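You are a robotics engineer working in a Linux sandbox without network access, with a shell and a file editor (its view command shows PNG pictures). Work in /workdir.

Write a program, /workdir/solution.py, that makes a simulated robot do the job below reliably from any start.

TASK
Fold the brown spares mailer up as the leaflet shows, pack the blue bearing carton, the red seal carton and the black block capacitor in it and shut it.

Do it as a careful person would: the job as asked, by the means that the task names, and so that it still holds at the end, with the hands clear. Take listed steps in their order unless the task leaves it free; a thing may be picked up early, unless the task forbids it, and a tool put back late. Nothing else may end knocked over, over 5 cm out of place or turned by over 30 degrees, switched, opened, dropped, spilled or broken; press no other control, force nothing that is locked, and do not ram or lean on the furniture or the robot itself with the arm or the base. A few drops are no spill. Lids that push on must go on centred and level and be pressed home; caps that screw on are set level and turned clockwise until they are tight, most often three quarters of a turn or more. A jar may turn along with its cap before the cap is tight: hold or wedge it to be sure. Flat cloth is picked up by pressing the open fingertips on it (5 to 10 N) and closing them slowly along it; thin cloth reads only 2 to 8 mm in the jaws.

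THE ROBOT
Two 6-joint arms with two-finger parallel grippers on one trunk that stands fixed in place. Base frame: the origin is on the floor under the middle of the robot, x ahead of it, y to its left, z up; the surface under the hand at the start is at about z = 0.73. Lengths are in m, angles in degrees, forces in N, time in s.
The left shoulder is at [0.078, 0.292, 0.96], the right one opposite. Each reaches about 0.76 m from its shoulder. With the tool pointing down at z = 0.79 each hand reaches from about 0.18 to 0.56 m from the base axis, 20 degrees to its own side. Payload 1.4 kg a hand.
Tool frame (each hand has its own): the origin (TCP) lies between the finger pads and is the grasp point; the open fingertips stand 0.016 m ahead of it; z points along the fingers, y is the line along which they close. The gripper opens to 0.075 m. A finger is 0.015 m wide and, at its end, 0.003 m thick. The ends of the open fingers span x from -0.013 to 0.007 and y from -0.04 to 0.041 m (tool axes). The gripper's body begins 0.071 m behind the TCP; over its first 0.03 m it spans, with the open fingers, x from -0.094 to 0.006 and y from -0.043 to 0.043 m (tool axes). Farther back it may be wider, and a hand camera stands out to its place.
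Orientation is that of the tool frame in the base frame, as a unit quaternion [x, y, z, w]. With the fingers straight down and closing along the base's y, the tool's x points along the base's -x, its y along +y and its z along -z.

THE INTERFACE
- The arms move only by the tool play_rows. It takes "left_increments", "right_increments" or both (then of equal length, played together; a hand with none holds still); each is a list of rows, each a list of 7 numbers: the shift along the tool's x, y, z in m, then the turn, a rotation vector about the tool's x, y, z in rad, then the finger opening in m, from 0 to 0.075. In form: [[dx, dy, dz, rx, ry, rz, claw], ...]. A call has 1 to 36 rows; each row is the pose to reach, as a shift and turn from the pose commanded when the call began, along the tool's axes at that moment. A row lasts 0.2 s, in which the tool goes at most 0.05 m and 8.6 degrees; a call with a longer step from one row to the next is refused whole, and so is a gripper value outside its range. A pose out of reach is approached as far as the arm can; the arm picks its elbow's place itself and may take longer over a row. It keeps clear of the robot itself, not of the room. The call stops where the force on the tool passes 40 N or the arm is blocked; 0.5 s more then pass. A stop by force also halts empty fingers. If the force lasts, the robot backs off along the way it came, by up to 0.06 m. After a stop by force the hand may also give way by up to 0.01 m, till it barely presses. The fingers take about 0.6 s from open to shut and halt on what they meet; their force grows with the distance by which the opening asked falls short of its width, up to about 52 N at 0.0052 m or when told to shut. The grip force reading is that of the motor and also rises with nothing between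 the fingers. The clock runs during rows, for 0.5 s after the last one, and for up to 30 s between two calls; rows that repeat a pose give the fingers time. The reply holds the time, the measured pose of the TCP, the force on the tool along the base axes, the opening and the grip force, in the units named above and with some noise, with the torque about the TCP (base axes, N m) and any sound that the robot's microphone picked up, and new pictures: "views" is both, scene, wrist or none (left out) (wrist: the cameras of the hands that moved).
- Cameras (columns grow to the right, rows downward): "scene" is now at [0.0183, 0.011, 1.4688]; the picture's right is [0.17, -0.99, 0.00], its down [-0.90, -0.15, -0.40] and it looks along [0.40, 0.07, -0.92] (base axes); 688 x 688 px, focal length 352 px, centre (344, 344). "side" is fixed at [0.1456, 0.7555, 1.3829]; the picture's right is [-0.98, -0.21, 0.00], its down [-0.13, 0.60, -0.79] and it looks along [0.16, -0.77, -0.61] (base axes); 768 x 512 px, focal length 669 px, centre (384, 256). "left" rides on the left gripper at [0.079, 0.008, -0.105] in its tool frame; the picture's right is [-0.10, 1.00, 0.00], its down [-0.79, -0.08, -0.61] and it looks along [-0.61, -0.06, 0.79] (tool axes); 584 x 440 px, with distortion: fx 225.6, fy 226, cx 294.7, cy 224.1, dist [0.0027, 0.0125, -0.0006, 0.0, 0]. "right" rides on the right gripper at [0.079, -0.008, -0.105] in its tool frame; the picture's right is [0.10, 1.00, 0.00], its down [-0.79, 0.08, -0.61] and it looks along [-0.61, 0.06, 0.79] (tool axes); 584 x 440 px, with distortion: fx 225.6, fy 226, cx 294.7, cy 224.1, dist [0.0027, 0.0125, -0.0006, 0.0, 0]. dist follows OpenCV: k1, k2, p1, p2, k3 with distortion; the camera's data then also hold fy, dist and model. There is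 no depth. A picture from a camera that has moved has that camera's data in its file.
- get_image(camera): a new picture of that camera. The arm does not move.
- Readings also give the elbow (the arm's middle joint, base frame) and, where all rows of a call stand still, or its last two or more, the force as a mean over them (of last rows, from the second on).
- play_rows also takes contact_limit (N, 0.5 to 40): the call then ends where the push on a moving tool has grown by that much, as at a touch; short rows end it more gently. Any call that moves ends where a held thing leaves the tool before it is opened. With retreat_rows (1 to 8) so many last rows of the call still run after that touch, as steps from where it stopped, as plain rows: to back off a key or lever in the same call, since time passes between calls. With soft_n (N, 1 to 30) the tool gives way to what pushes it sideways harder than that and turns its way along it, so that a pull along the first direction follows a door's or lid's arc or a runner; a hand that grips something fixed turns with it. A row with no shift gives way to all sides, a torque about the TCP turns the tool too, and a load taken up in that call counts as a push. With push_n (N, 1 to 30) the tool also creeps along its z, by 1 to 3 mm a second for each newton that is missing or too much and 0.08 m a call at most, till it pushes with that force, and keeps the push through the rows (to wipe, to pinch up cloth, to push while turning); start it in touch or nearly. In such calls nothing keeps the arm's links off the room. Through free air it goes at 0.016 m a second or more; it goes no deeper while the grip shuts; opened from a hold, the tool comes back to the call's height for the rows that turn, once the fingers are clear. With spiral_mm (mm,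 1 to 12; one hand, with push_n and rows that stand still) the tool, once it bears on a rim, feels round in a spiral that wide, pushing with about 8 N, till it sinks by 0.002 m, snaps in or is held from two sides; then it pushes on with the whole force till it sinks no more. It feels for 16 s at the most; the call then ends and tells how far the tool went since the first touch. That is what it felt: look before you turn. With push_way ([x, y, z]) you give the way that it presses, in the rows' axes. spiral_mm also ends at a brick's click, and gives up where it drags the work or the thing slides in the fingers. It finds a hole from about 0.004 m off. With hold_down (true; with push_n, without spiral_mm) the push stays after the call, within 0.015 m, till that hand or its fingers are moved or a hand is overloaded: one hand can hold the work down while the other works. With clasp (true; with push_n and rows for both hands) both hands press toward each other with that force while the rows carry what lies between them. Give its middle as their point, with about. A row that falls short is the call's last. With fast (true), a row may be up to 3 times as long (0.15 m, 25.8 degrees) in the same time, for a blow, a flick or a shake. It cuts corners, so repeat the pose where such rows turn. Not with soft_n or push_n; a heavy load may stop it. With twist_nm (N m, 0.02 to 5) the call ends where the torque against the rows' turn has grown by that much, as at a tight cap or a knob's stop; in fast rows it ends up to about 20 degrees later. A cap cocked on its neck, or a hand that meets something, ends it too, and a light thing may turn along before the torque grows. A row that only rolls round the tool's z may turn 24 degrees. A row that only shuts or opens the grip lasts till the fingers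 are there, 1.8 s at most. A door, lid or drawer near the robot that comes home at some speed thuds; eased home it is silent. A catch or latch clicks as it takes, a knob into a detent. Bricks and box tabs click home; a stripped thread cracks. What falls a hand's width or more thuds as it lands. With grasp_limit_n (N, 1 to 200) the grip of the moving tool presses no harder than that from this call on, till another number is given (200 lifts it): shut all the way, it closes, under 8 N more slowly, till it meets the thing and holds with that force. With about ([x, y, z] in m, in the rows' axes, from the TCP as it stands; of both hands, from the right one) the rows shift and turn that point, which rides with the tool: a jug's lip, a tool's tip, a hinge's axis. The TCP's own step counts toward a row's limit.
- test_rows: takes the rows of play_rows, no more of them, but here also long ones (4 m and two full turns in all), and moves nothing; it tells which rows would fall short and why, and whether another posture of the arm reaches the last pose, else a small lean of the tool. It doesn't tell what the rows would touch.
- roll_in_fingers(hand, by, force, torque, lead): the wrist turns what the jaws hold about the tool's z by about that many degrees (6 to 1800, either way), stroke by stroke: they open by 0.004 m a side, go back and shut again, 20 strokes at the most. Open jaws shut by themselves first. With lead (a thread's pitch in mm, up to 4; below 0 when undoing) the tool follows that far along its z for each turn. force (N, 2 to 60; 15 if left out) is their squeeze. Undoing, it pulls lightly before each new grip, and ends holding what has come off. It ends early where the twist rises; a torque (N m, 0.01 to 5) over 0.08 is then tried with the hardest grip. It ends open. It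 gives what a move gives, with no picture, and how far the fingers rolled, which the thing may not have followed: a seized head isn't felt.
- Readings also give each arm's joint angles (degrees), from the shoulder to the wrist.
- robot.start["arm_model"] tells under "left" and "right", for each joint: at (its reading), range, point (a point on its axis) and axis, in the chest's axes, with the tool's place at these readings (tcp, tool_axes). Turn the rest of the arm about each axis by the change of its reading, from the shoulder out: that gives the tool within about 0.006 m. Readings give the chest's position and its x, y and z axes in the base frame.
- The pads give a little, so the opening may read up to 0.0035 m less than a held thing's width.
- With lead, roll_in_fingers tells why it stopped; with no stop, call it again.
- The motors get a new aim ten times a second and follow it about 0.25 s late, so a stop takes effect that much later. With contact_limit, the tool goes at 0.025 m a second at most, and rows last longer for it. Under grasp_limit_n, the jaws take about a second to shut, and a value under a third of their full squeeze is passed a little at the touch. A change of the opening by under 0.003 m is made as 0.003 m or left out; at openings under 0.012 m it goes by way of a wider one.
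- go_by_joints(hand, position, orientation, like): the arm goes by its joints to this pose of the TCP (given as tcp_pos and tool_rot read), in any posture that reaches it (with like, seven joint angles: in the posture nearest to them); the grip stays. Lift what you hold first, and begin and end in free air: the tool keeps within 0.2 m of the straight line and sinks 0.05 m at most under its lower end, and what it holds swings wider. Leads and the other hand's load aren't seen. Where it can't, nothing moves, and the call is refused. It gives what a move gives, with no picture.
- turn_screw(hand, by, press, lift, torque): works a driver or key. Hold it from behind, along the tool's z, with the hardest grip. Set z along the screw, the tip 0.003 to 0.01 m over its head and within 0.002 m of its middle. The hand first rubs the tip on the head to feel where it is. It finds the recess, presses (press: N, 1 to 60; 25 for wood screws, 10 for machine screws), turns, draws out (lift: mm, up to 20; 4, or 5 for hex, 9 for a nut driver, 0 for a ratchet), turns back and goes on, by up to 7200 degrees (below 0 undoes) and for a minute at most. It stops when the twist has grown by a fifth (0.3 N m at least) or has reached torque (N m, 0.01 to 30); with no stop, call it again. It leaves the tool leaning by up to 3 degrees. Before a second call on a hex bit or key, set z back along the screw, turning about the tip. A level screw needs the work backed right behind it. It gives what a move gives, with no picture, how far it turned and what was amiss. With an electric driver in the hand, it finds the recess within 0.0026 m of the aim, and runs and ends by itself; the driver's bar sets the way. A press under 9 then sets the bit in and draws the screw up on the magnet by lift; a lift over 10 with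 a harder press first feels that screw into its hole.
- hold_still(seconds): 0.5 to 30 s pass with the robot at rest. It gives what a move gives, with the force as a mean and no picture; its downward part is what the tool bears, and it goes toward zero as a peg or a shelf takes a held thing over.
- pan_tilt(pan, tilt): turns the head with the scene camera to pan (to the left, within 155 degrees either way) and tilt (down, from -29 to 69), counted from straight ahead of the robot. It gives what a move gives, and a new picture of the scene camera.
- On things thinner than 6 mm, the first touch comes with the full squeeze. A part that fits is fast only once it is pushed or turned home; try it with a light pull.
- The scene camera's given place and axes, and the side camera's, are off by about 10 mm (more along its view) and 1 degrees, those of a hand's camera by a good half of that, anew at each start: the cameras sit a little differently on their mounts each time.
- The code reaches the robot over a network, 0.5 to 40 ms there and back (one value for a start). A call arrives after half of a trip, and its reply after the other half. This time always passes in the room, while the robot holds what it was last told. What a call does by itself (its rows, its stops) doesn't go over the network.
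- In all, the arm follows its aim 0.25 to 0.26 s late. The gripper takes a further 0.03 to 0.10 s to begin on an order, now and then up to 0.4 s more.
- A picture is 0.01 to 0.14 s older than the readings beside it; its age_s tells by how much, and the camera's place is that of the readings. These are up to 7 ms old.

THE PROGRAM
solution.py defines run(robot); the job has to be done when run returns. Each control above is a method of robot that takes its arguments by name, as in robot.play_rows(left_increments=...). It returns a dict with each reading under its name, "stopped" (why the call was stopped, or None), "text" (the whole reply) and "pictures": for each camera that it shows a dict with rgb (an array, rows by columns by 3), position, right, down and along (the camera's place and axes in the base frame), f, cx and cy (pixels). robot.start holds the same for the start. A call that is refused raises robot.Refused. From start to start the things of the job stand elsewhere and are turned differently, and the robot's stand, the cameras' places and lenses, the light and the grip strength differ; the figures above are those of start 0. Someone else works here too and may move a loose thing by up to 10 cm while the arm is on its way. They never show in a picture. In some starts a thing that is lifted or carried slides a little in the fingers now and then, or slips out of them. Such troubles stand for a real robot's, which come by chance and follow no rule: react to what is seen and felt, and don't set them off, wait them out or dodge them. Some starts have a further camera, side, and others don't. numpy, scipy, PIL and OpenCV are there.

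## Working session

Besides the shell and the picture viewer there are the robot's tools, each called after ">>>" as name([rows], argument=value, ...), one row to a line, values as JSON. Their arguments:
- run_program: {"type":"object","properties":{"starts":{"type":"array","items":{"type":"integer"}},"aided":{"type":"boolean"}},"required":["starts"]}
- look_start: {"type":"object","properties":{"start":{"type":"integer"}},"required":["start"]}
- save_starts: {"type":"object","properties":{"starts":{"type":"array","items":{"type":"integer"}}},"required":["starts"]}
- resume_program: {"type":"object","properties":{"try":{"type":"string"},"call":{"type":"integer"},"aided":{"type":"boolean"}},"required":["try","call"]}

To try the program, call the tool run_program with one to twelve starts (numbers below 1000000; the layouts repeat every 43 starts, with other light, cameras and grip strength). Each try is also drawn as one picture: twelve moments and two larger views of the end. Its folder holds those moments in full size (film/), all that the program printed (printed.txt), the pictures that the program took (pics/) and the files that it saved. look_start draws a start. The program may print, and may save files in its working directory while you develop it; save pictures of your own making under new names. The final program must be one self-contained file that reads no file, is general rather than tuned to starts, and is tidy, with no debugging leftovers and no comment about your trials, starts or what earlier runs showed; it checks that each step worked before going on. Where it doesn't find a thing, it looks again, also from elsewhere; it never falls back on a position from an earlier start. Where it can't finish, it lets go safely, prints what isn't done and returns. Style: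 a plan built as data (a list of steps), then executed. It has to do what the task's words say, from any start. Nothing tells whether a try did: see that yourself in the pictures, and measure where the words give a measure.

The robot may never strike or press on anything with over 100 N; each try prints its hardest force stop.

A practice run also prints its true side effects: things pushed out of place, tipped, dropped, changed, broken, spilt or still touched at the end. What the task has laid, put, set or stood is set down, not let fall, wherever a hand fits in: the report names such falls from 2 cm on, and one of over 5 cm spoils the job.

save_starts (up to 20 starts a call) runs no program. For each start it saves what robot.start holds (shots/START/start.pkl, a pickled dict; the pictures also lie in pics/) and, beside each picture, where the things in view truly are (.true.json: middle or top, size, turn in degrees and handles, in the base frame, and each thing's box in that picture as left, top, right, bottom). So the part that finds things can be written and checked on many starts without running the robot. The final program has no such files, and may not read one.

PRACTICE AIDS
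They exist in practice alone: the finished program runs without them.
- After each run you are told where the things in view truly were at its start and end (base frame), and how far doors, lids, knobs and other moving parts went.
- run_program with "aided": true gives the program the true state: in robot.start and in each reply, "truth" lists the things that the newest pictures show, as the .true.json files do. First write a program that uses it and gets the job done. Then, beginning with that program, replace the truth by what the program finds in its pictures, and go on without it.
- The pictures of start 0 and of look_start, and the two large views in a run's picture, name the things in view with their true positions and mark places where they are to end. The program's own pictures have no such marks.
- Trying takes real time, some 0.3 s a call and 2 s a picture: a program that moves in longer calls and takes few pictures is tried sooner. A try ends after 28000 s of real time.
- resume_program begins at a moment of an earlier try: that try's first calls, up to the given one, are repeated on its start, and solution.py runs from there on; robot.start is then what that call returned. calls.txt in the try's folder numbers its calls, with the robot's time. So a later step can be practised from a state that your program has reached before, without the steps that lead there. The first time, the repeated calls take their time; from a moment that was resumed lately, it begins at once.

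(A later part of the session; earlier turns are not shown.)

```bash
cd /workdir; ls; wc src/*; cat build.sh; cat src/g_fold.py
```

```text
build.sh
dev
pics
runs
shots
solution.py
src
start0
tools
  264  1380  9141 src/a_geom.py
   82   482  3694 src/b_model.py
  199  1304 10514 src/c_vision.py
  185  1127  8988 src/d_find.py
  183  1014  8984 src/e_arms.py
  348  2200 18296 src/f_job.py
  477  3275 26329 src/g_fold.py
   63   287  2469 src/h_plan.py
 1801 11069 88415 total
#!/bin/bash
# build.sh            -> final solution.py
# build.sh dev [file] -> solution.py with the dev hook and an optional settings file
cd /workdir
python - "$@" <<'P'
import sys,glob
s='\n\n'.join(open(f).read().rstrip()+'\n' for f in sorted(glob.glob('src/*.py')))
if len(sys.argv)>1:
    s+=open('dev/hook.py').read()
    for a in sys.argv[2:]: s+='\n'+(open(a).read() if a.endswith('.py') else a)+'\n'
compile(s,'solution.py','exec'); open('solution.py','w').write(s)
P
HOLD, PRY = 22, 18


class Job(Bench):
    """Folds, packs and shuts the mailer."""

    def locate(self, creases=(), doubts=()):
        """Corrects the mailer's place, and the angles of its creases, from new pictures.  `creases` tells which of them
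        may be far off, and how far; `doubts` are quite other angles that some of them may have."""
        views = self.views()
        loose = {**{name: 2.5 for name in PANELS if PANELS[name].parent}, **dict(creases)}
        frame = self.frame if self.holds else follow(views[0], self.frame, self.angles)
        fits = [locate(views, frame, {**self.angles, **doubt}, loose) for doubt in ({}, *doubts)]
        fit = max(fits, key=lambda fit: doubts and sum(cover(view, fit.frame, fit.angles) for view in views))
        self.frame, self.angles = fit.frame, fit.angles

    def dither(self, size):
        """An offset that differs from one attempt at a step to the next."""
        return (0, size, -size)[self.attempt % 3]

    def pinch(self, side, thickness, what, **options):
        opening = self.close(side, **options)
        expect(thickness - 2 < opening < thickness + 2, f"the {HAND[side]} hand missed the {what}")

    # ---- the front wall

    def astride(self, side, opening, tilt=0, height=0, press=0, y=-45):
        """The hand astride the front wall, with its inner finger on the base behind the crease."""
        R = rx(-tilt) @ leaning(side, 25 + 3 * side, 0, 90)
        return self.at(side, (side * 77, y, CARD + height), R, -press * UP, (6.5, -side * opening / 2, 16))

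    def grip_edge(self, side, tilt, width):
        """A hand presses on the base with its inner finger and closes the outer one on the front wall's edge.  Where
        the opening is not the width expected, it tries a little farther in or out.  Returns its height and place."""
        y = -45
        for _ in range(3):
            height = self.land(side, self.astride(side, OPEN, tilt, y=y), PRY)
            opening = self.close(side, GENTLE)
            self.note(f"gripped {height:.1f}")
            if width - 3 < opening < 73 or 8 < opening < 50:
                return height, y
            self.lift_off(side, tilt)
            y, tilt = (y + np.clip(width - opening, -4, 4), tilt) if opening > 50 else (y, tilt - 1)
        raise Failed("the fingers missed the front wall's edge")

    def lift_off(self, side, tilt):
        self.go(side, OPEN, grasp_limit_n=HARD, may_stop=True)
        self.go(side, raised(self.arms.tool(side), 3), speed=60, may_stop=True)
        self.go(side, self.astride(side, OPEN, tilt, 8))

    def raise_front(self):
        """The hands take turns at gripping the wall's edge and tipping it up over their inner finger, till the right
        one can shut on the wall, which stands it up."""
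        self.both(lambda side: [(self.astride(side, OPEN, 0, 70), OPEN)], dwell=2, grasp_limit_n=HARD)
        self.locate()
        expect(apart(self.frame, self.goal())[0] < 30, "the blank was moved")
        turns = ((RIGHT, -2.6, 9, 67.5), (LEFT, 2, 28, 64), (RIGHT, 2, 28, 40), (LEFT, 2, 32, 40), (RIGHT, 2, 2, 40))
        for number, (side, start, end, width) in enumerate(turns):
            height, y = self.grip_edge(side, start, width)
            if number:
                self.lift_off(-side, 2)
            if side == RIGHT and self.arms.opening(side) < 58:
                break
            for tilt in np.interp((0.4, 0.7, 1), (0, 1), (start, end)):
                self.go(side, self.astride(side, self.arms.opening(side), tilt, height, PRY, y),
                        spin=12, dwell=1, grasp_limit_n=GENTLE, may_stop=True)
            self.note(end)
            expect(self.arms.opening(side) > 25, "the front wall's edge slipped from the fingers")
        self.go(LEFT, self.astride(LEFT, OPEN, 2, 90), ready(LEFT))
        for opening, y in ((30, -46), (15, -47), (3, -48)):
            opening = min(opening, self.arms.opening(RIGHT))
            self.go(RIGHT, (self.astride(RIGHT, opening, 1, height + 1, 7, y), opening), speed=40, grasp_limit_n=HARD, may_stop=True)
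        self.pinch(RIGHT, CARD, "front wall")
        self.angles["front"], self.holds[RIGHT] = 90, "front"

    def wall_grip(self, side, angle=89, press=0, radius=32):
        x, lean = {LEFT: (49, 36), RIGHT: (57, 27)}[side]
        point = (side * (x + (radius - 32) / 2), -HALF_DEPTH - radius * cosd(angle), CARD / 2 + radius * sind(angle))
        return self.at(side, point, rx(90 - angle) @ leaning(side, lean, 0, 90), -press * UP)

    def take_front(self, side):
        """A hand takes the front wall over from the other one and holds the blank down by it."""
        self.go(side, (self.wall_grip(side, radius=110), 40), self.wall_grip(side))
        self.pinch(side, CARD, "front wall")
        self.leave_front(-side)
        self.go(side, self.wall_grip(side, press=12))
        self.holds[side] = "front"
        self.locate({"front": 4})

    def leave_front(self, side):
        self.holds.pop(side, None)
        self.go(side, self.arms.tool(side))
        self.go(side, 40)
        self.go(side, self.wall_grip(side, radius=130), ready(side))

    def slide(self, side, frame, press=0):
        """Moves the blank along the bench by its front wall."""
        self.go(side, self.wall_grip(side, 88))
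        self.frame = frame
        self.go(side, self.wall_grip(side, 88), self.wall_grip(side, 88, press), speed=100)

    # ---- the back wall

    def swung(self, angle, gain=1, top=152):
        """The left hand with the base swung over its back crease by an angle."""
        wall = 90 - 18 * max(0, angle - 90) / (top - 90)
        point = (-49, HALF_DEPTH * (1 - 2 * cosd(angle)) + 32 * cosd(wall), CARD / 2 + 2 * HALF_DEPTH * sind(angle) + 32 * sind(wall))
        around = 1 + 0.044 * min(angle, 0.38 * angle + 9)
        inward = np.interp(angle, (0, 50, 95, 110, 150), (0, 3, 3, 11, 10))
        return self.at(LEFT, point, rx(wall - 90) @ leaning(LEFT, 36, 0, 90), gain * rx(-angle) @ (0, inward, around))

    def crease_back(self):
        """Breaks the back crease by swinging the base over it, at first with the lid pinned down."""
        self.slide(LEFT, SWING)

        def pin(x, y, z):
            return self.at(RIGHT, (x, y, z), leaning(RIGHT, 25, 0, 90))

        self.go(RIGHT, (pin(55, 143, 100), OPEN), pin(55, 143, 14))
        self.go(RIGHT, pin(55, 143, 3), speed=25)
        self.press(RIGHT, HOLD)
        lead = 0
        for angles in ((10, 20, 30), (40, 50, 60), (70, 80, 90), (97, 104)):
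            self.go(LEFT, *(shift(x=lead) @ self.swung(angle) for angle in angles), speed=80)
            lead = np.clip(lead + (self.swung(angles[-1], 0) - self.arms.tool(LEFT))[0, 3], 0, 25)
            self.note(f"{angles[-1]} {lead:.0f}")
        self.go(RIGHT, pin(55, 143, 8), pin(75, 170, 40), pin(190, 175, 120), ready(RIGHT))
        self.go(LEFT, *(shift(x=lead * share) @ self.swung(angle) for angle, share in ((112, 1), (124, 0.8), (135, 0.5), (143, 0.2), (152, 0))),
                speed=60, dwell=2)
        self.note("top")
        self.go(LEFT, *(self.swung(angle, 0) for angle in range(132, 19, -20)), self.wall_grip(LEFT, 88), speed=100)
        self.slide(LEFT, WORK, 14)
        self.angles["back"] = 62
        self.press(LEFT, HOLD)
        self.locate({"back": 12, "lid": 6})
        expect(self.angles["back"] > 45, "the back wall does not stay up")

    # ---- the ears

    def fold_back_ear(self, side):
        """Strokes the ear far over, so that it rests square to its wall."""
        self.press(-side, HOLD)
        name, point, wall = ("back ear", side), (side * 124, 90), self.angles["back"]

        def hand(angle):
            return leaning(side, *(np.interp(angle, (0, 50, 80, 140), row) for row in ((55, 55, 55, 38), (22, 35, 45, 68), (-15, -30, -30, -35))))

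        def stroke(angle, gap=6, gain=1):
            angles = {name: angle, "back": np.interp(angle, (0, 20, 50, 90, 140, 175), (wall, wall + 11, wall + 14, wall + 5, 46, 33))}
            return self.at(side, spot(name, angles, (*point, -gap)), hand(angle), gain * effort(name, angles, point))

        entry = np.maximum(spot(name, {"back": wall}, (side * 124, 95, -18)), (-np.inf, -np.inf, 12))
        self.go(side, *((self.at(side, entry + way, hand(0)), 0) for way in ((side * 70, 0, 50), 0)))
        self.go(side, *(stroke(angle) for angle in (10, 30, 50, 70, 95, 115, 135, 155, 175)), speed=80)
        self.note("over")
        self.go(side, stroke(140, 14, 0), stroke(100, 18, 0), stroke(75, 18, 0), self.at(side, (side * 190, -20, 90), leaning(side, 45, 45)))
        self.angles.update({name: 86, "back": wall - 7})
        self.locate({name: 12, "back": 8})
        expect(self.angles[name] > 75, "the ear does not stay in")

    def fold_front_ear(self, side):
        name, point, R = ("front ear", side), (side * 124, -92), leaning(side, 32, 0, 60)

        def stroke(angle, gap=6, gain=1):
            angles = {name: angle, "front": 89}
            return self.at(side, spot(name, angles, (*point, -gap)), R, gain * effort(name, angles, point))

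        self.go(side, (raised(stroke(0, 30), 70), 0), stroke(0, 22))
        self.go(side, *(stroke(angle) for angle in np.linspace(10, 166, 9)), speed=80)
        self.note("over")
        self.go(side, stroke(126, 18, 0), stroke(96, 18, 0), raised(stroke(96, 18, 0), 80))
        self.angles[name] = 86
        self.locate({name: 12, "back": 5})
        expect(self.angles[name] > 75, "the ear does not stay in")

    def ear_grip(self, side, wall, ear, back=0, press=0):
        P = panel_pose(("back ear", side), {"back": wall, ("back ear", side): ear})
        z, x = P[:3, :3] @ (-side * sind(37), -cosd(37), 0), P[:3, :3] @ (side * cosd(37), -sind(37), 0)
        return self.at(side, apply(P, (side * 113, 86, 0)) - back * z, axes(z, x), -press * UP)

    def ears_grip(self, side, x, y, z, tilt=38, force=None):
        return self.at(side, (side * x, y, z), rx(tilt) @ leaning(side), force)

    def erect_back(self, side):
        """Bends the back wall upright by its ear, so that it springs back less."""
        wall = self.angles["back"]
        self.go(side, self.ears_grip(side, 100, -30, 150), (self.ear_grip(side, wall, 84, 70), 50), self.ear_grip(side, wall, 84))
        self.pinch(side, CARD, "back ear")
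        self.go(side, *(self.ear_grip(side, wall + (94 - wall) * share, 90, press=5 * share) for share in (0, 0.33, 0.66, 1)), speed=50, dwell=1)
        self.note("erect")
        self.go(side, 13, may_stop=True)
        self.angles["back"] = 68

    def join_ears(self, side):
        """Pinches both ears of a side together, which holds both walls upright.  A light grip first drags the back
        ear down, sliding on the front one."""
        def arc(angle, press=0, back=0):
            _, y, z = spot("back", {"back": angle}, (0, 62.3, 40.5))
            R = rx(np.interp(angle, (68, 92), (49, 39))) @ leaning(side)
            return self.at(side, (side * 90, y + self.dither(-2.5), z) - back * R[:, 2], R, press * rx(angle + 76) @ UP)

        if self.angles["back"] < 63:
            self.erect_back(side)
        self.go(side, self.ears_grip(side, 91, -10, 90))
        self.go(side, 40)
        self.go(side, arc(68, back=10), speed=100)
        self.settle(side, arc(68), 14)
        self.note("astride")
        self.close(side)
        self.close(side, 11)
        self.go(side, *(arc(angle, 9) for angle in (76, 84, 93)), speed=15, dwell=2, may_stop=True)
        self.note("dragged")
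        self.go(side, raised(self.arms.tool(side), 3), speed=15, dwell=2, may_stop=True)
        self.pinch(side, CARD, "ears")
        self.angles.update({"back": 88, ("back ear", side): 90, ("front ear", side): 90})
        self.note("hard")
        self.locate({"back": 8})
        if self.angles["back"] < 84:
            self.angles["back"] = 68
            raise Failed("the back wall did not come upright")
        self.holds[side] = "ears"
        self.leave_front(-side)

    # ---- the side walls

    def flap(self, side, x, z, lean, opening=0, tilt=0):
        """The hand with its inner finger against the side flap."""
        R = rx(tilt) @ leaning(side, lean)
        return self.at(side, (side * x, -4, z), R, offset=(0, side * (opening / 2 + 1.5) * (opening > 0), 16)), opening

    def jaws(self, side, z, opening, press=0):
        """The hand astride a side wall."""
        return self.at(side, (side * 90, -4, z), rx(25) @ leaning(side), -press * UP), opening

    def clear_wing(self, side):
        """Bends the lid's wing back a little, out of the way of the side flap."""
        name = ("wing", side)
        for depth in (35, 48):
            tip = spot(name, self.angles, (side * 128, 172, 0))
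            if tip[1] > HALF_DEPTH + 3:
                return
            R = leaning(side, 50, 45)
            before = [self.at(side, tip + way, R) for way in ((side * 70, -50, 20), (0, -22, 0))]
            self.go(side, (before[0], 0), before[1])
            self.go(side, self.at(side, (side * 120, HALF_DEPTH + depth, tip[2]), R, (0, 2, 0)), dwell=2, speed=80)
            self.note("pushed")
            self.go(side, *before[::-1])
            self.angles[name] = -8
            self.locate({name: 10, "lid": 4})

    def lift_flap(self, side):
        """Tips the blank to get a finger under the side flap, and lifts the flap against the ears."""
        held = self.arms.tool(-side)
        tipped = raised(self.frame @ about(ry(-side * 12), (-side * HALF_WIDTH, 0, 0)) @ inv(self.frame) @ held, 12)
        self.arms.move({-side: [held, tipped], side: [self.flap(side, 280, 120, 52), self.flap(side, 260, 14, 52)]})
        self.go(side, self.flap(side, 197, 14, 52))
        self.note("under")
        self.arms.move({-side: [loaded(-side, held, -8 * UP)], side: [self.flap(side, 192, 24, 52)]}, speed=60)
        self.go(side, *(self.flap(side, *row) for row in ((178, 55, 52), (155, 82, 48, 20, 7), (122, 97, 35, 50, 17), (92, 95, 22, OPEN, 25))), speed=80)
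        self.note("raised")

    def roll_side(self, side):
        """Stands a side flap up, rolls it over the ears and presses its tab home."""
        clicks = self.arms.clicks
        self.clear_wing(side)
        self.lift_flap(side)
        self.go(side, self.flap(side, 68, 74, 10, OPEN, 25), *(self.jaws(side, *row) for row in ((52, 60), (41, 54), (25, 52), (11, 48))), speed=80)
        self.note("over")
        if self.close(side) > 4 * CARD:
            self.go(side, OPEN, dwell=2)
            self.pinch(side, 3 * CARD, "side wall")
        self.angles.update({("outer", side): 90, ("top", side): 82, ("inner", side): 98, ("back ear", side): 90, ("front ear", side): 90})
        for opening in (10.2, 9.7, 10.7, 10.0, 9.4, 10.4):
            if self.arms.clicks == clicks:
                self.seat_tab(side, opening)
        expect(self.arms.clicks > clicks, "the tab did not click")
        self.holds[side] = "wall"
        self.let_wall(-side)
        self.locate({("top", side): 8, ("inner", side): 8})
        self.bring(side, 12)

    def seat_tab(self, side, opening):
        """The fingers hold the inner wall over its slot and stroke it down, first loosely and then with a light grip."""
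        for waypoint in (self.arms.tool(side), 15, self.jaws(side, 23, 15)):
            self.go(side, waypoint, speed=30, may_stop=True)
        self.go(side, opening, dwell=3, may_stop=True)
        self.go(side, self.jaws(side, 15, opening), speed=12, may_stop=True)
        self.note("loose")
        self.close(side, 8)
        self.go(side, self.jaws(side, 13, 0, 14), speed=15, dwell=1, may_stop=True)
        self.note("light")
        self.close(side)

    def bring(self, side, press):
        """The hand that holds the box takes it back to its place."""
        T = WORK @ inv(self.frame) @ self.arms.tool(side)
        self.frame = WORK
        self.go(side, raised(self.arms.tool(side), 3), raised(T, 3), speed=60, dwell=1)
        self.go(side, loaded(side, T, -press * UP), speed=40, dwell=1)
        self.locate()

    def let_wall(self, side):
        self.holds.pop(side, None)
        T = self.arms.tool(side)
        self.go(side, T)
        self.go(side, self.arms.opening(side) + 16)
        self.go(side, raised(T @ shift(z=-50), 70), ready(side))

    # ---- packing

    def square_box(self):
        """Takes the open box back to its place by its front wall, if it has strayed."""
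        def grip(z):
            return self.at(side, (side * 32, -HALF_DEPTH, z), leaning(side, 15, 0, 90))

        for _ in range(3):
            self.locate({"lid": 5})
            distance, angle = apart(self.frame, WORK)
            if distance < 15 and angle < 5:
                return
            side = LEFT if self.frame[1, 3] > 0 else RIGHT
            self.go(side, (grip(130), 36), grip(44))
            self.pinch(side, CARD, "front wall")
            self.frame = WORK
            self.go(side, grip(45), speed=80, dwell=1)
            self.settle(side, grip(44), 0)
            self.go(side, 30)
            self.go(side, grip(130), ready(side))
        raise Failed("the box does not stay in its place")

    def put_in(self, part):
        """Sets a part down on the box's floor, which the hand feels while it still holds the part."""
        side = part.side
        if not self.handy(part, self.places[part]):
            self.move_aside(part)
        grip = self.take(part)
        R, height = ry(part.lean) @ rx(PACK_TILT) @ leaning(side), CARD + grip[2, 3] + 16 * grip[2, 2] + part.size[0] / 2 * sind(abs(part.lean))
        way = [self.at(side, point, R) for point in ((side * 170, -70, 110), (part.slot, -60, 110), (part.slot, -12, 80), (part.slot, -2, 45))]
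        self.carry(part, raised(self.places[part] @ grip, 70), *way)
        self.carry(part, self.at(side, (part.slot, 0, height + 6), R), speed=60)
        self.go(side, self.at(side, (part.slot, 0, height - 1), R), speed=20, contact_limit=4, may_stop=True)
        self.go(side, part.size[0] + 5)
        self.go(side, *way[::-1], ready(side))

    def lies_inside(self, part):
        """Whether a hand's camera, looking straight down, sees a part in the box."""
        side = part.side
        before = self.at(side, (side * 110, -90, 150), leaning(side, 0, 0, 70))
        self.go(side, (before, OPEN), self.at(side, (-side * 15, -62, 115), leaning(side, -4, 0, 90)), dwell=2)
        view, = self.views([side])
        self.go(side, before, ready(side))
        view.blockers += [(solid, T) for solid, T, _ in walls(self.frame, self.angles)]
        score, place = part.find_near(view, self.frame, 70, 2)
        return score > 0.15 and (np.abs((inv(self.frame) @ place)[:2, 3]) < (72, 38)).all()

    def pack(self, part):
        self.square_box()
        if not (self.attempt and self.lies_inside(part)):
            self.put_in(part)
        del self.places[part]

    # ---- the lid

    def vee(self, side, out, ahead, opening, up, lean=75, lid=0, force=(0, 0, 0)):
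        """The hand reaching in from the side astride the lid, its front finger `out` beyond the wing's crease,
        `ahead` before the lid and `up` from the lid's crease."""
        point = spot("lid", {"back": 90, "lid": lid}, (side * (LID_HALF + out), LID_HINGE + up, ahead))
        return self.at(side, point, rx(max(lid, 3)) @ leaning(side, lean, 0, 90), force, (0, side * opening / 2, 16)), opening

    def stroke(self, side, marks, away):
        """Pushes a flap along marks (pose, opening, force) and goes away.  The hand makes up for its lag, and the
        other one, which holds the lid, braces itself against the push."""
        held, aim, lag = self.arms.tool(-side), self.arms.aim(-side), np.zeros(3)
        for T, opening, force in marks + marks[-1:]:
            force = self.frame[:3, :3] @ force * (1 + 0.2 * self.attempt)
            for _ in range(3):
                self.arms.move({side: [(shift(*lag) @ loaded(side, T, force), opening)],
                                -side: [loaded(-side, aim, -force, apply(inv(held) @ T, TIP))]}, speed=80, may_stop=True)
                miss = apply(self.arms.tool(-side) @ inv(held) @ T, TIP) - apply(self.arms.tool(side), TIP)
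                lag = np.clip(lag + 0.7 * miss, -30, 30)
                self.note(np.round(self.frame[:3, :3].T @ lag))
                if miss @ unit(force) < 4:
                    break
        self.arms.move({side: away, -side: [aim]}, speed=70)

    def clamp_lid(self, side):
        """Takes the lid low down by one edge, and sets the box square by it."""
        self.square_box()
        lid = self.angles["lid"] + self.angles["back"] - 90
        self.go(side, self.vee(side, 90, 20, 40, 56, 62, lid), self.vee(side, -20, 20, 40, 26, 72, lid))
        self.pinch(side, CARD, "lid")
        self.holds[side], self.frame = "lid", WORK
        self.go(side, self.vee(side, -20, 1.5, 0, 26, 72), self.vee(side, -20, 1.5, 0, 26, 72, force=-4 * UP), speed=60)
        self.angles["lid"] = 0
        self.locate()

    def unclamp_lid(self, side):
        self.holds.pop(side, None)
        self.go(side, 30)
        self.go(side, self.vee(side, 75, 15, 30, 55, 70))

    def fold_tuck(self, side):
        def finger(angle, radius, opening, out=-34, lean=76):
            gap = 1.5 + 7 * sind(angle) + 7 * max(0, cosd(angle))
            return self.vee(side, out, radius * sind(angle) - gap * cosd(angle), opening,
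                            LID_END - LID_HINGE + radius * cosd(angle) + gap * sind(angle), lean)

        self.go(side, self.vee(side, 80, -24, 55, 143, 62), self.vee(side, -34, -24, 55, 143, 76))
        rows = ((12, 44, 55), (28, 44, 55), (46, 43, 55), (68, 42, 55), (90, 41, 55), (112, 40, 50), (132, 39, 42), (150, 38, 28))
        self.stroke(side, [(*finger(*row), effort("tuck", {"back": 90, "tuck": row[0]}, (0, LID_END + row[1]))) for row in rows],
                    [finger(*row) for row in ((125, 40, 48), (100, 44, 60), (75, 48, 60), (65, 48, 60), (65, 48, 60, 70, 62))])
        self.angles["tuck"] = 80
        self.locate({"tuck": 12}, [{"tuck": angle} for angle in (0, 25, 50)])
        expect(self.angles["tuck"] > 60, "the tuck flap does not stay in")

    def fold_wing(self, side):
        """Strokes a wing over and pinches it flat on the lid."""
        name = ("wing", side)

        def mark(angle, radius, opening, up):
            ahead = radius * sind(angle) - 1.5 * cosd(angle) * (2 + cosd(angle))
            return (*self.vee(side, radius * cosd(angle) + 2 * sind(angle), ahead, opening, up),
                    effort(name, {"back": 90, name: angle}, (side * (LID_HALF + radius), 170)))

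        self.go(side, self.vee(side, 75, -24, 50, 56, 64), self.vee(side, 42, -20, 50, 56))
        rows = ((15, 42, 52, 56), (40, 42, 52, 56), (65, 41, 52, 55), (90, 40, 50, 53), (112, 38, 43, 50), (132, 35, 34, 47), (150, 32, 22, 45))
        self.stroke(side, [mark(*row) for row in rows], [self.vee(side, -29, 5, 8, 45), self.vee(side, -28, 4, 0, 45, force=-3 * UP)])
        opening = self.close(side)
        self.note("pinched")
        expect(1.5 * CARD < opening < 4 * CARD, "the wing did not fold over")
        self.angles[name], self.holds[side] = 170, "wing"

    def crease_lid(self):
        """Bends the lid forward by its wings and lets it go."""
        self.both(lambda side: [self.vee(side, -28, 4, 0, 45, 76, lid, -4 * UP) for lid in (10, 20, 30, 40)], speed=60)
        self.note("forward")
        self.holds.clear()
        self.both(lambda side: [self.vee(side, *row, 20) for row in ((-28, 4, 0, 45, 76), (-26, 20, 26, 45, 76), (-10, 30, 40, 48, 76),
                                                                     (12, 30, 45, 52, 76), (60, 26, 45, 60, 66))], speed=60)
        self.both(lambda side: [ready(side)])
        self.angles.update({"lid": 18, ("wing", LEFT): 100, ("wing", RIGHT): 100})
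        self.locate({"lid": 8, "tuck": 8, ("wing", LEFT): 10, ("wing", RIGHT): 10})
        expect(min(self.angles["wing", side] for side in SIDES) > 86, "the wings do not stay in")

    def ridge(self, side, lid, tuck, tilt, above=0, press=0):
        """The hand astride the crease between lid and tuck flap, which it holds at an angle."""
        half = (180 - tuck) / 2
        opening = 80 * sind(half)
        depth = (opening / 2 - CARD / 2 / cosd(half)) * cosd(half) / sind(half)
        point = spot("lid", {"back": 90, "lid": lid}, (side * 15, LID_END, 0)) - (depth - above) * rx(lid - half) @ UP
        return self.at(side, point, rx(tilt) @ leaning(side, 10, 0, 90), -press * UP), opening

    def on_lid(self, side, lid, up, tilt, opening, press):
        """The hand with its back finger on the lid."""
        point = spot("lid", {"back": 90, "lid": lid}, (side * 15, LID_HINGE + up, -CARD / 2))
        return self.at(side, point, rx(tilt) @ leaning(side, 10, 0, 90), -press * UP, (0, -side * (opening / 2 + 1.5), 16)), opening

    def shut(self, side):
        """Leads the lid down with the tuck flap bent in behind the front wall, and presses it home."""
        lid, tuck = self.angles["lid"] + self.angles["back"] - 90, self.angles["tuck"]
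        self.go(side, (self.at(side, (side * 130, 0, 215), leaning(side, 10, 0, 90)), 60),
                raised(self.ridge(side, lid, tuck, 0, 18)[0], 25), self.ridge(side, lid, tuck, -2, 18))
        self.go(side, *(self.ridge(side, *row, press=press) for *row, press in
                        ((35, tuck + 4, -3, 2), (45, 100, 5, 2), (50, 113, 13, 2), (58, 115, 22, 3), (66, 115, 28, 3))), speed=50)
        self.note("entering")
        self.go(side, *(self.on_lid(side, *row) for row in ((70, 66, 12, 52, 3), (75, 66, 2, 70, 4), (82, 68, 0, OPEN, 4), (90, 72, 0, OPEN, 6))), speed=45)
        self.note("down")
        self.go(side, self.on_lid(side, 90, 72, 0, OPEN, 16), speed=20, dwell=3)
        rest = self.on_lid(side, 90, 72, 0, OPEN, 0)[0]
        gap = (self.arms.tool(side) - rest)[2, 3]
        self.go(side, rest, raised(rest, 60), ready(side))
        self.angles.update({"lid": 90, "tuck": 85, ("wing", LEFT): 100, ("wing", RIGHT): 100})
        self.locate({"lid": 4}, [{"lid": lid, "tuck": tuck} for lid in (30, 45, 60) for tuck in (80, 40, 0)])
        expect(gap < 3 and self.angles["lid"] > 72, "the lid does not stay shut")

    def note(self, tag):
        pass
```

```bash
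cd /workdir; cat src/e_arms.py
```

```text
# ---------------------------------------------------------------- the robot

SCENE = 0
CAMERAS = {SCENE: "scene", **HAND}
SAG = np.array([0, 0.07, 0.04, 0.4, 0, 0])


class Failed(Exception):
    """A step did not come out as it should."""


def expect(condition, complaint):
    if not condition:
        raise Failed(complaint)


def sag(side, q):
    """How far the joints give under the arm's weight beyond what their motors read."""
    T, places, ways = arm_at(side, q)
    centres = np.array([places[1:3].mean(0), places[2:4].mean(0), places[3], places[4], apply(T, (-35, 0, -100))])
    masses = np.array([1.5, 1.2, 0.5, 0.5, 1.0]) * (np.array([1, 2, 2, 3, 5]) >= np.arange(6)[:, None])
    levers = masses @ centres - masses.sum(1, keepdims=True) * places
    return SAG * -9.8e-3 * np.cross(ways, levers)[:, 2]


class Calibration:
    """Learns from pictures of the flat blank how the joints and the cameras really sit."""

    def __init__(self):
        self.joints = {side: np.zeros(6) for side in SIDES}
        self.mounts = {camera: np.zeros(6) for camera in CAMERAS}
        self.frames, self.sightings = [], []

    def true_tool(self, side, reading):
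        q = joints_for(side, reading)[0]
        return arm_at(side, q + self.joints[side] + sag(side, q))[0]

    def tool_to_ask(self, side, T):
        q = joints_for(side, T)[0]
        return T @ inv(arm_at(side, q)[0]) @ arm_at(side, q - self.joints[side] - sag(side, q))[0]

    def camera(self, camera, given, reading):
        if camera != SCENE:
            given = self.true_tool(camera, reading) @ inv(reading) @ given
        return given @ nudge(self.mounts[camera])

    def add(self, view, seen_from, covariance):
        """Notes from where a camera sees the blank, as it lies at the last of the frames."""
        noise = covariance + np.diag([0.4] * 3 + [0.15] * 3) ** 2
        self.sightings.append((view.camera, view.given, view.reading, len(self.frames) - 1,
                               inv(self.frames[-1]) @ seen_from, inv(np.linalg.cholesky(noise))))

    def solve(self):
        """Fits joints, mounts and frames to all sightings; returns how well these agree."""
        start = [frame.copy() for frame in self.frames]
        spread = np.array([3] * 12 + [12, 12, 12, 1.5, 1.5, 1.5] + [8, 8, 8, 1, 1, 1] * 2 + [100] * 3 * len(start))

        def misses(v):
            self.joints = dict(zip(SIDES, v[:12].reshape(2, 6)))
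            self.mounts = dict(zip((SCENE, *SIDES), v[12:30].reshape(3, 6)))
            self.frames = [frame @ nudge((x, y, 0, 0, 0, yaw)) for frame, (x, y, yaw) in zip(start, v[30:].reshape(-1, 3))]
            return np.concatenate([v / spread] + [scale @ nudge_of(inv(self.camera(*taken)) @ self.frames[number] @ seen)
                                                  for *taken, number, seen, scale in self.sightings])

        def weigh(miss, part):
            sizes = (miss[len(spread):].reshape(-1, 6) ** 2).mean(1)
            return np.r_[np.ones(len(spread)), np.repeat(1 / (1 + part * sizes / 4), 6)]

        v = np.r_[[*self.joints.values(), *(self.mounts[c] for c in (SCENE, *SIDES))]].ravel()
        v = np.r_[v, np.zeros(3 * len(start))]
        for _ in range(3):
            v = gauss_newton(misses, v, weigh)[0]
        return np.sqrt((misses(v)[len(spread):].reshape(-1, 6) ** 2).mean(1))


class Arms:
    """Moves and reads the robot in corrected poses.  A waypoint is a pose, an opening or a pair of both."""

    def __init__(self, robot):
        self.robot, self.reply = robot, robot.start
        self.calibration, self.hues = Calibration(), {}
        self.asked = {side: self.reading(side) for side in SIDES}
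        self.claw = {side: min(self.opening(side), 75) for side in SIDES}
        self.clicks = 0

    def call(self, name, **arguments):
        try:
            self.reply = getattr(self.robot, name)(**arguments)
        except self.robot.Refused as refusal:
            raise Failed(f"the robot refused a move ({refusal})")
        self.clicks += "click" in str(self.reply.get("heard", ""))

    def reading(self, side):
        return pose(Rotation.from_quat(self.reply[HAND[side] + "_tool_rot"]).as_matrix(),
                    np.multiply(self.reply[HAND[side] + "_tcp_pos"], 1000))

    def tool(self, side):
        return self.calibration.true_tool(side, self.reading(side))

    def aim(self, side):
        return self.calibration.true_tool(side, self.asked[side])

    def opening(self, side):
        return self.reply[HAND[side] + "_opening"] * 1000

    def squeeze(self, side):
        return self.reply[HAND[side] + "_finger_force"]

    def force(self, side):
        return np.array(self.reply[HAND[side] + "_force"])

    def completed(self, side, waypoint, T, opening):
        """The pose and the opening to ask for at a waypoint, which keeps what it does not tell."""
        if np.isscalar(waypoint):
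            return T, waypoint
        if isinstance(waypoint, tuple):
            waypoint, opening = waypoint
        return self.calibration.tool_to_ask(side, waypoint), opening

    def rows(self, paths, speed, spin):
        """The waypoints of the hands cut into rows that keep in step, and for each row its waypoint's number."""
        last = {side: (self.asked[side], self.claw[side]) for side in paths}
        rows, numbers = {side: [] for side in paths}, []
        for i in range(max(map(len, paths.values()))):
            ends = {side: self.completed(side, path[min(i, len(path) - 1)], *last[side]) for side, path in paths.items()}
            legs = [nudge_of(inv(last[side][0]) @ ends[side][0]) for side in paths]
            count = int(np.ceil(max(max(norm(leg[:3]) / speed, norm(leg[3:]) / spin, 0.1) for leg in legs) / 0.2))
            for side in paths:
                (A, a), (B, b) = last[side], ends[side]
                rows[side] += [(between(A, B, k / count), a + (b - a) * k / count) for k in range(1, count + 1)]
            last, numbers = ends, numbers + [i] * count
        return rows, numbers

    def play(self, rows, **options):
        """Plays rows of poses and openings.  Returns the number of the row in which they were stopped, or None."""
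        for first in range(0, len(rows[min(rows)]), 36):
            increments = {}
            for side, steps in rows.items():
                back = inv(self.asked[side])
                increments[HAND[side] + "_increments"] = [
                    [*map(float, nudge_of(back @ T) * np.repeat([1e-3, np.pi / 180], 3)), float(np.clip(claw, 0, 75)) / 1000]
                    for T, claw in steps[first:first + 36]]
            self.call("play_rows", **increments, **options)
            stop = self.reply["stopped"] and re.search(r"row (\d+)", self.reply["stopped"])
            count = int(stop[1]) if stop else 36
            for side, steps in rows.items():
                self.asked[side], self.claw[side] = steps[:first + count][-1]
                if self.reply["stopped"] or self.astray(side):
                    self.asked[side] = self.reading(side)
            if self.reply["stopped"]:
                return min(first + count, len(steps)) - 1
        return None

    def move(self, paths, speed=150, spin=35, dwell=0, may_stop=False, laden=False, **options):
        """Plays the waypoints of one hand or both, and returns whether they were played to the end.  Card that snaps
        away from the fingers stops the robot as a lost load would; only a laden hand takes that for one."""
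        for _ in range(4):
            rows, numbers = self.rows(paths, speed, spin)
            row = self.play({side: steps + steps[-1:] * dwell for side, steps in rows.items()}, **options)
            if row is None:
                return True
            if laden or "left the tool" not in self.reply["stopped"]:
                break
            number = numbers[min(row, len(numbers) - 1)]
            paths = {side: path[min(number, len(path) - 1):] for side, path in paths.items()}
        expect(may_stop, self.reply["stopped"])
        return False

    def astray(self, side):
        """Whether the last rows of a hand fell short of what was asked."""
        miss = nudge_of(inv(self.asked[side]) @ self.reading(side))
        return any(key.startswith(HAND[side]) and "out of reach" in key for key in self.reply) and norm(miss) > 4

    def view(self, camera):
        view = View(self.robot.get_image(camera=CAMERAS[camera])["pictures"][CAMERAS[camera]])
        view.camera, view.reading = camera, None if camera == SCENE else self.reading(camera)
        view.pose = self.calibration.camera(camera, view.given, view.reading)
        view.blockers = [(BEAM, np.eye(4))] + [body for side in SIDES for body in
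                                               arm_solids(side, self.tool(side), self.opening(side), side != camera)]
        if camera not in self.hues:
            self.hues[camera] = guess_hues(view)
        view.bench, view.card = self.hues[camera]
        return view
```

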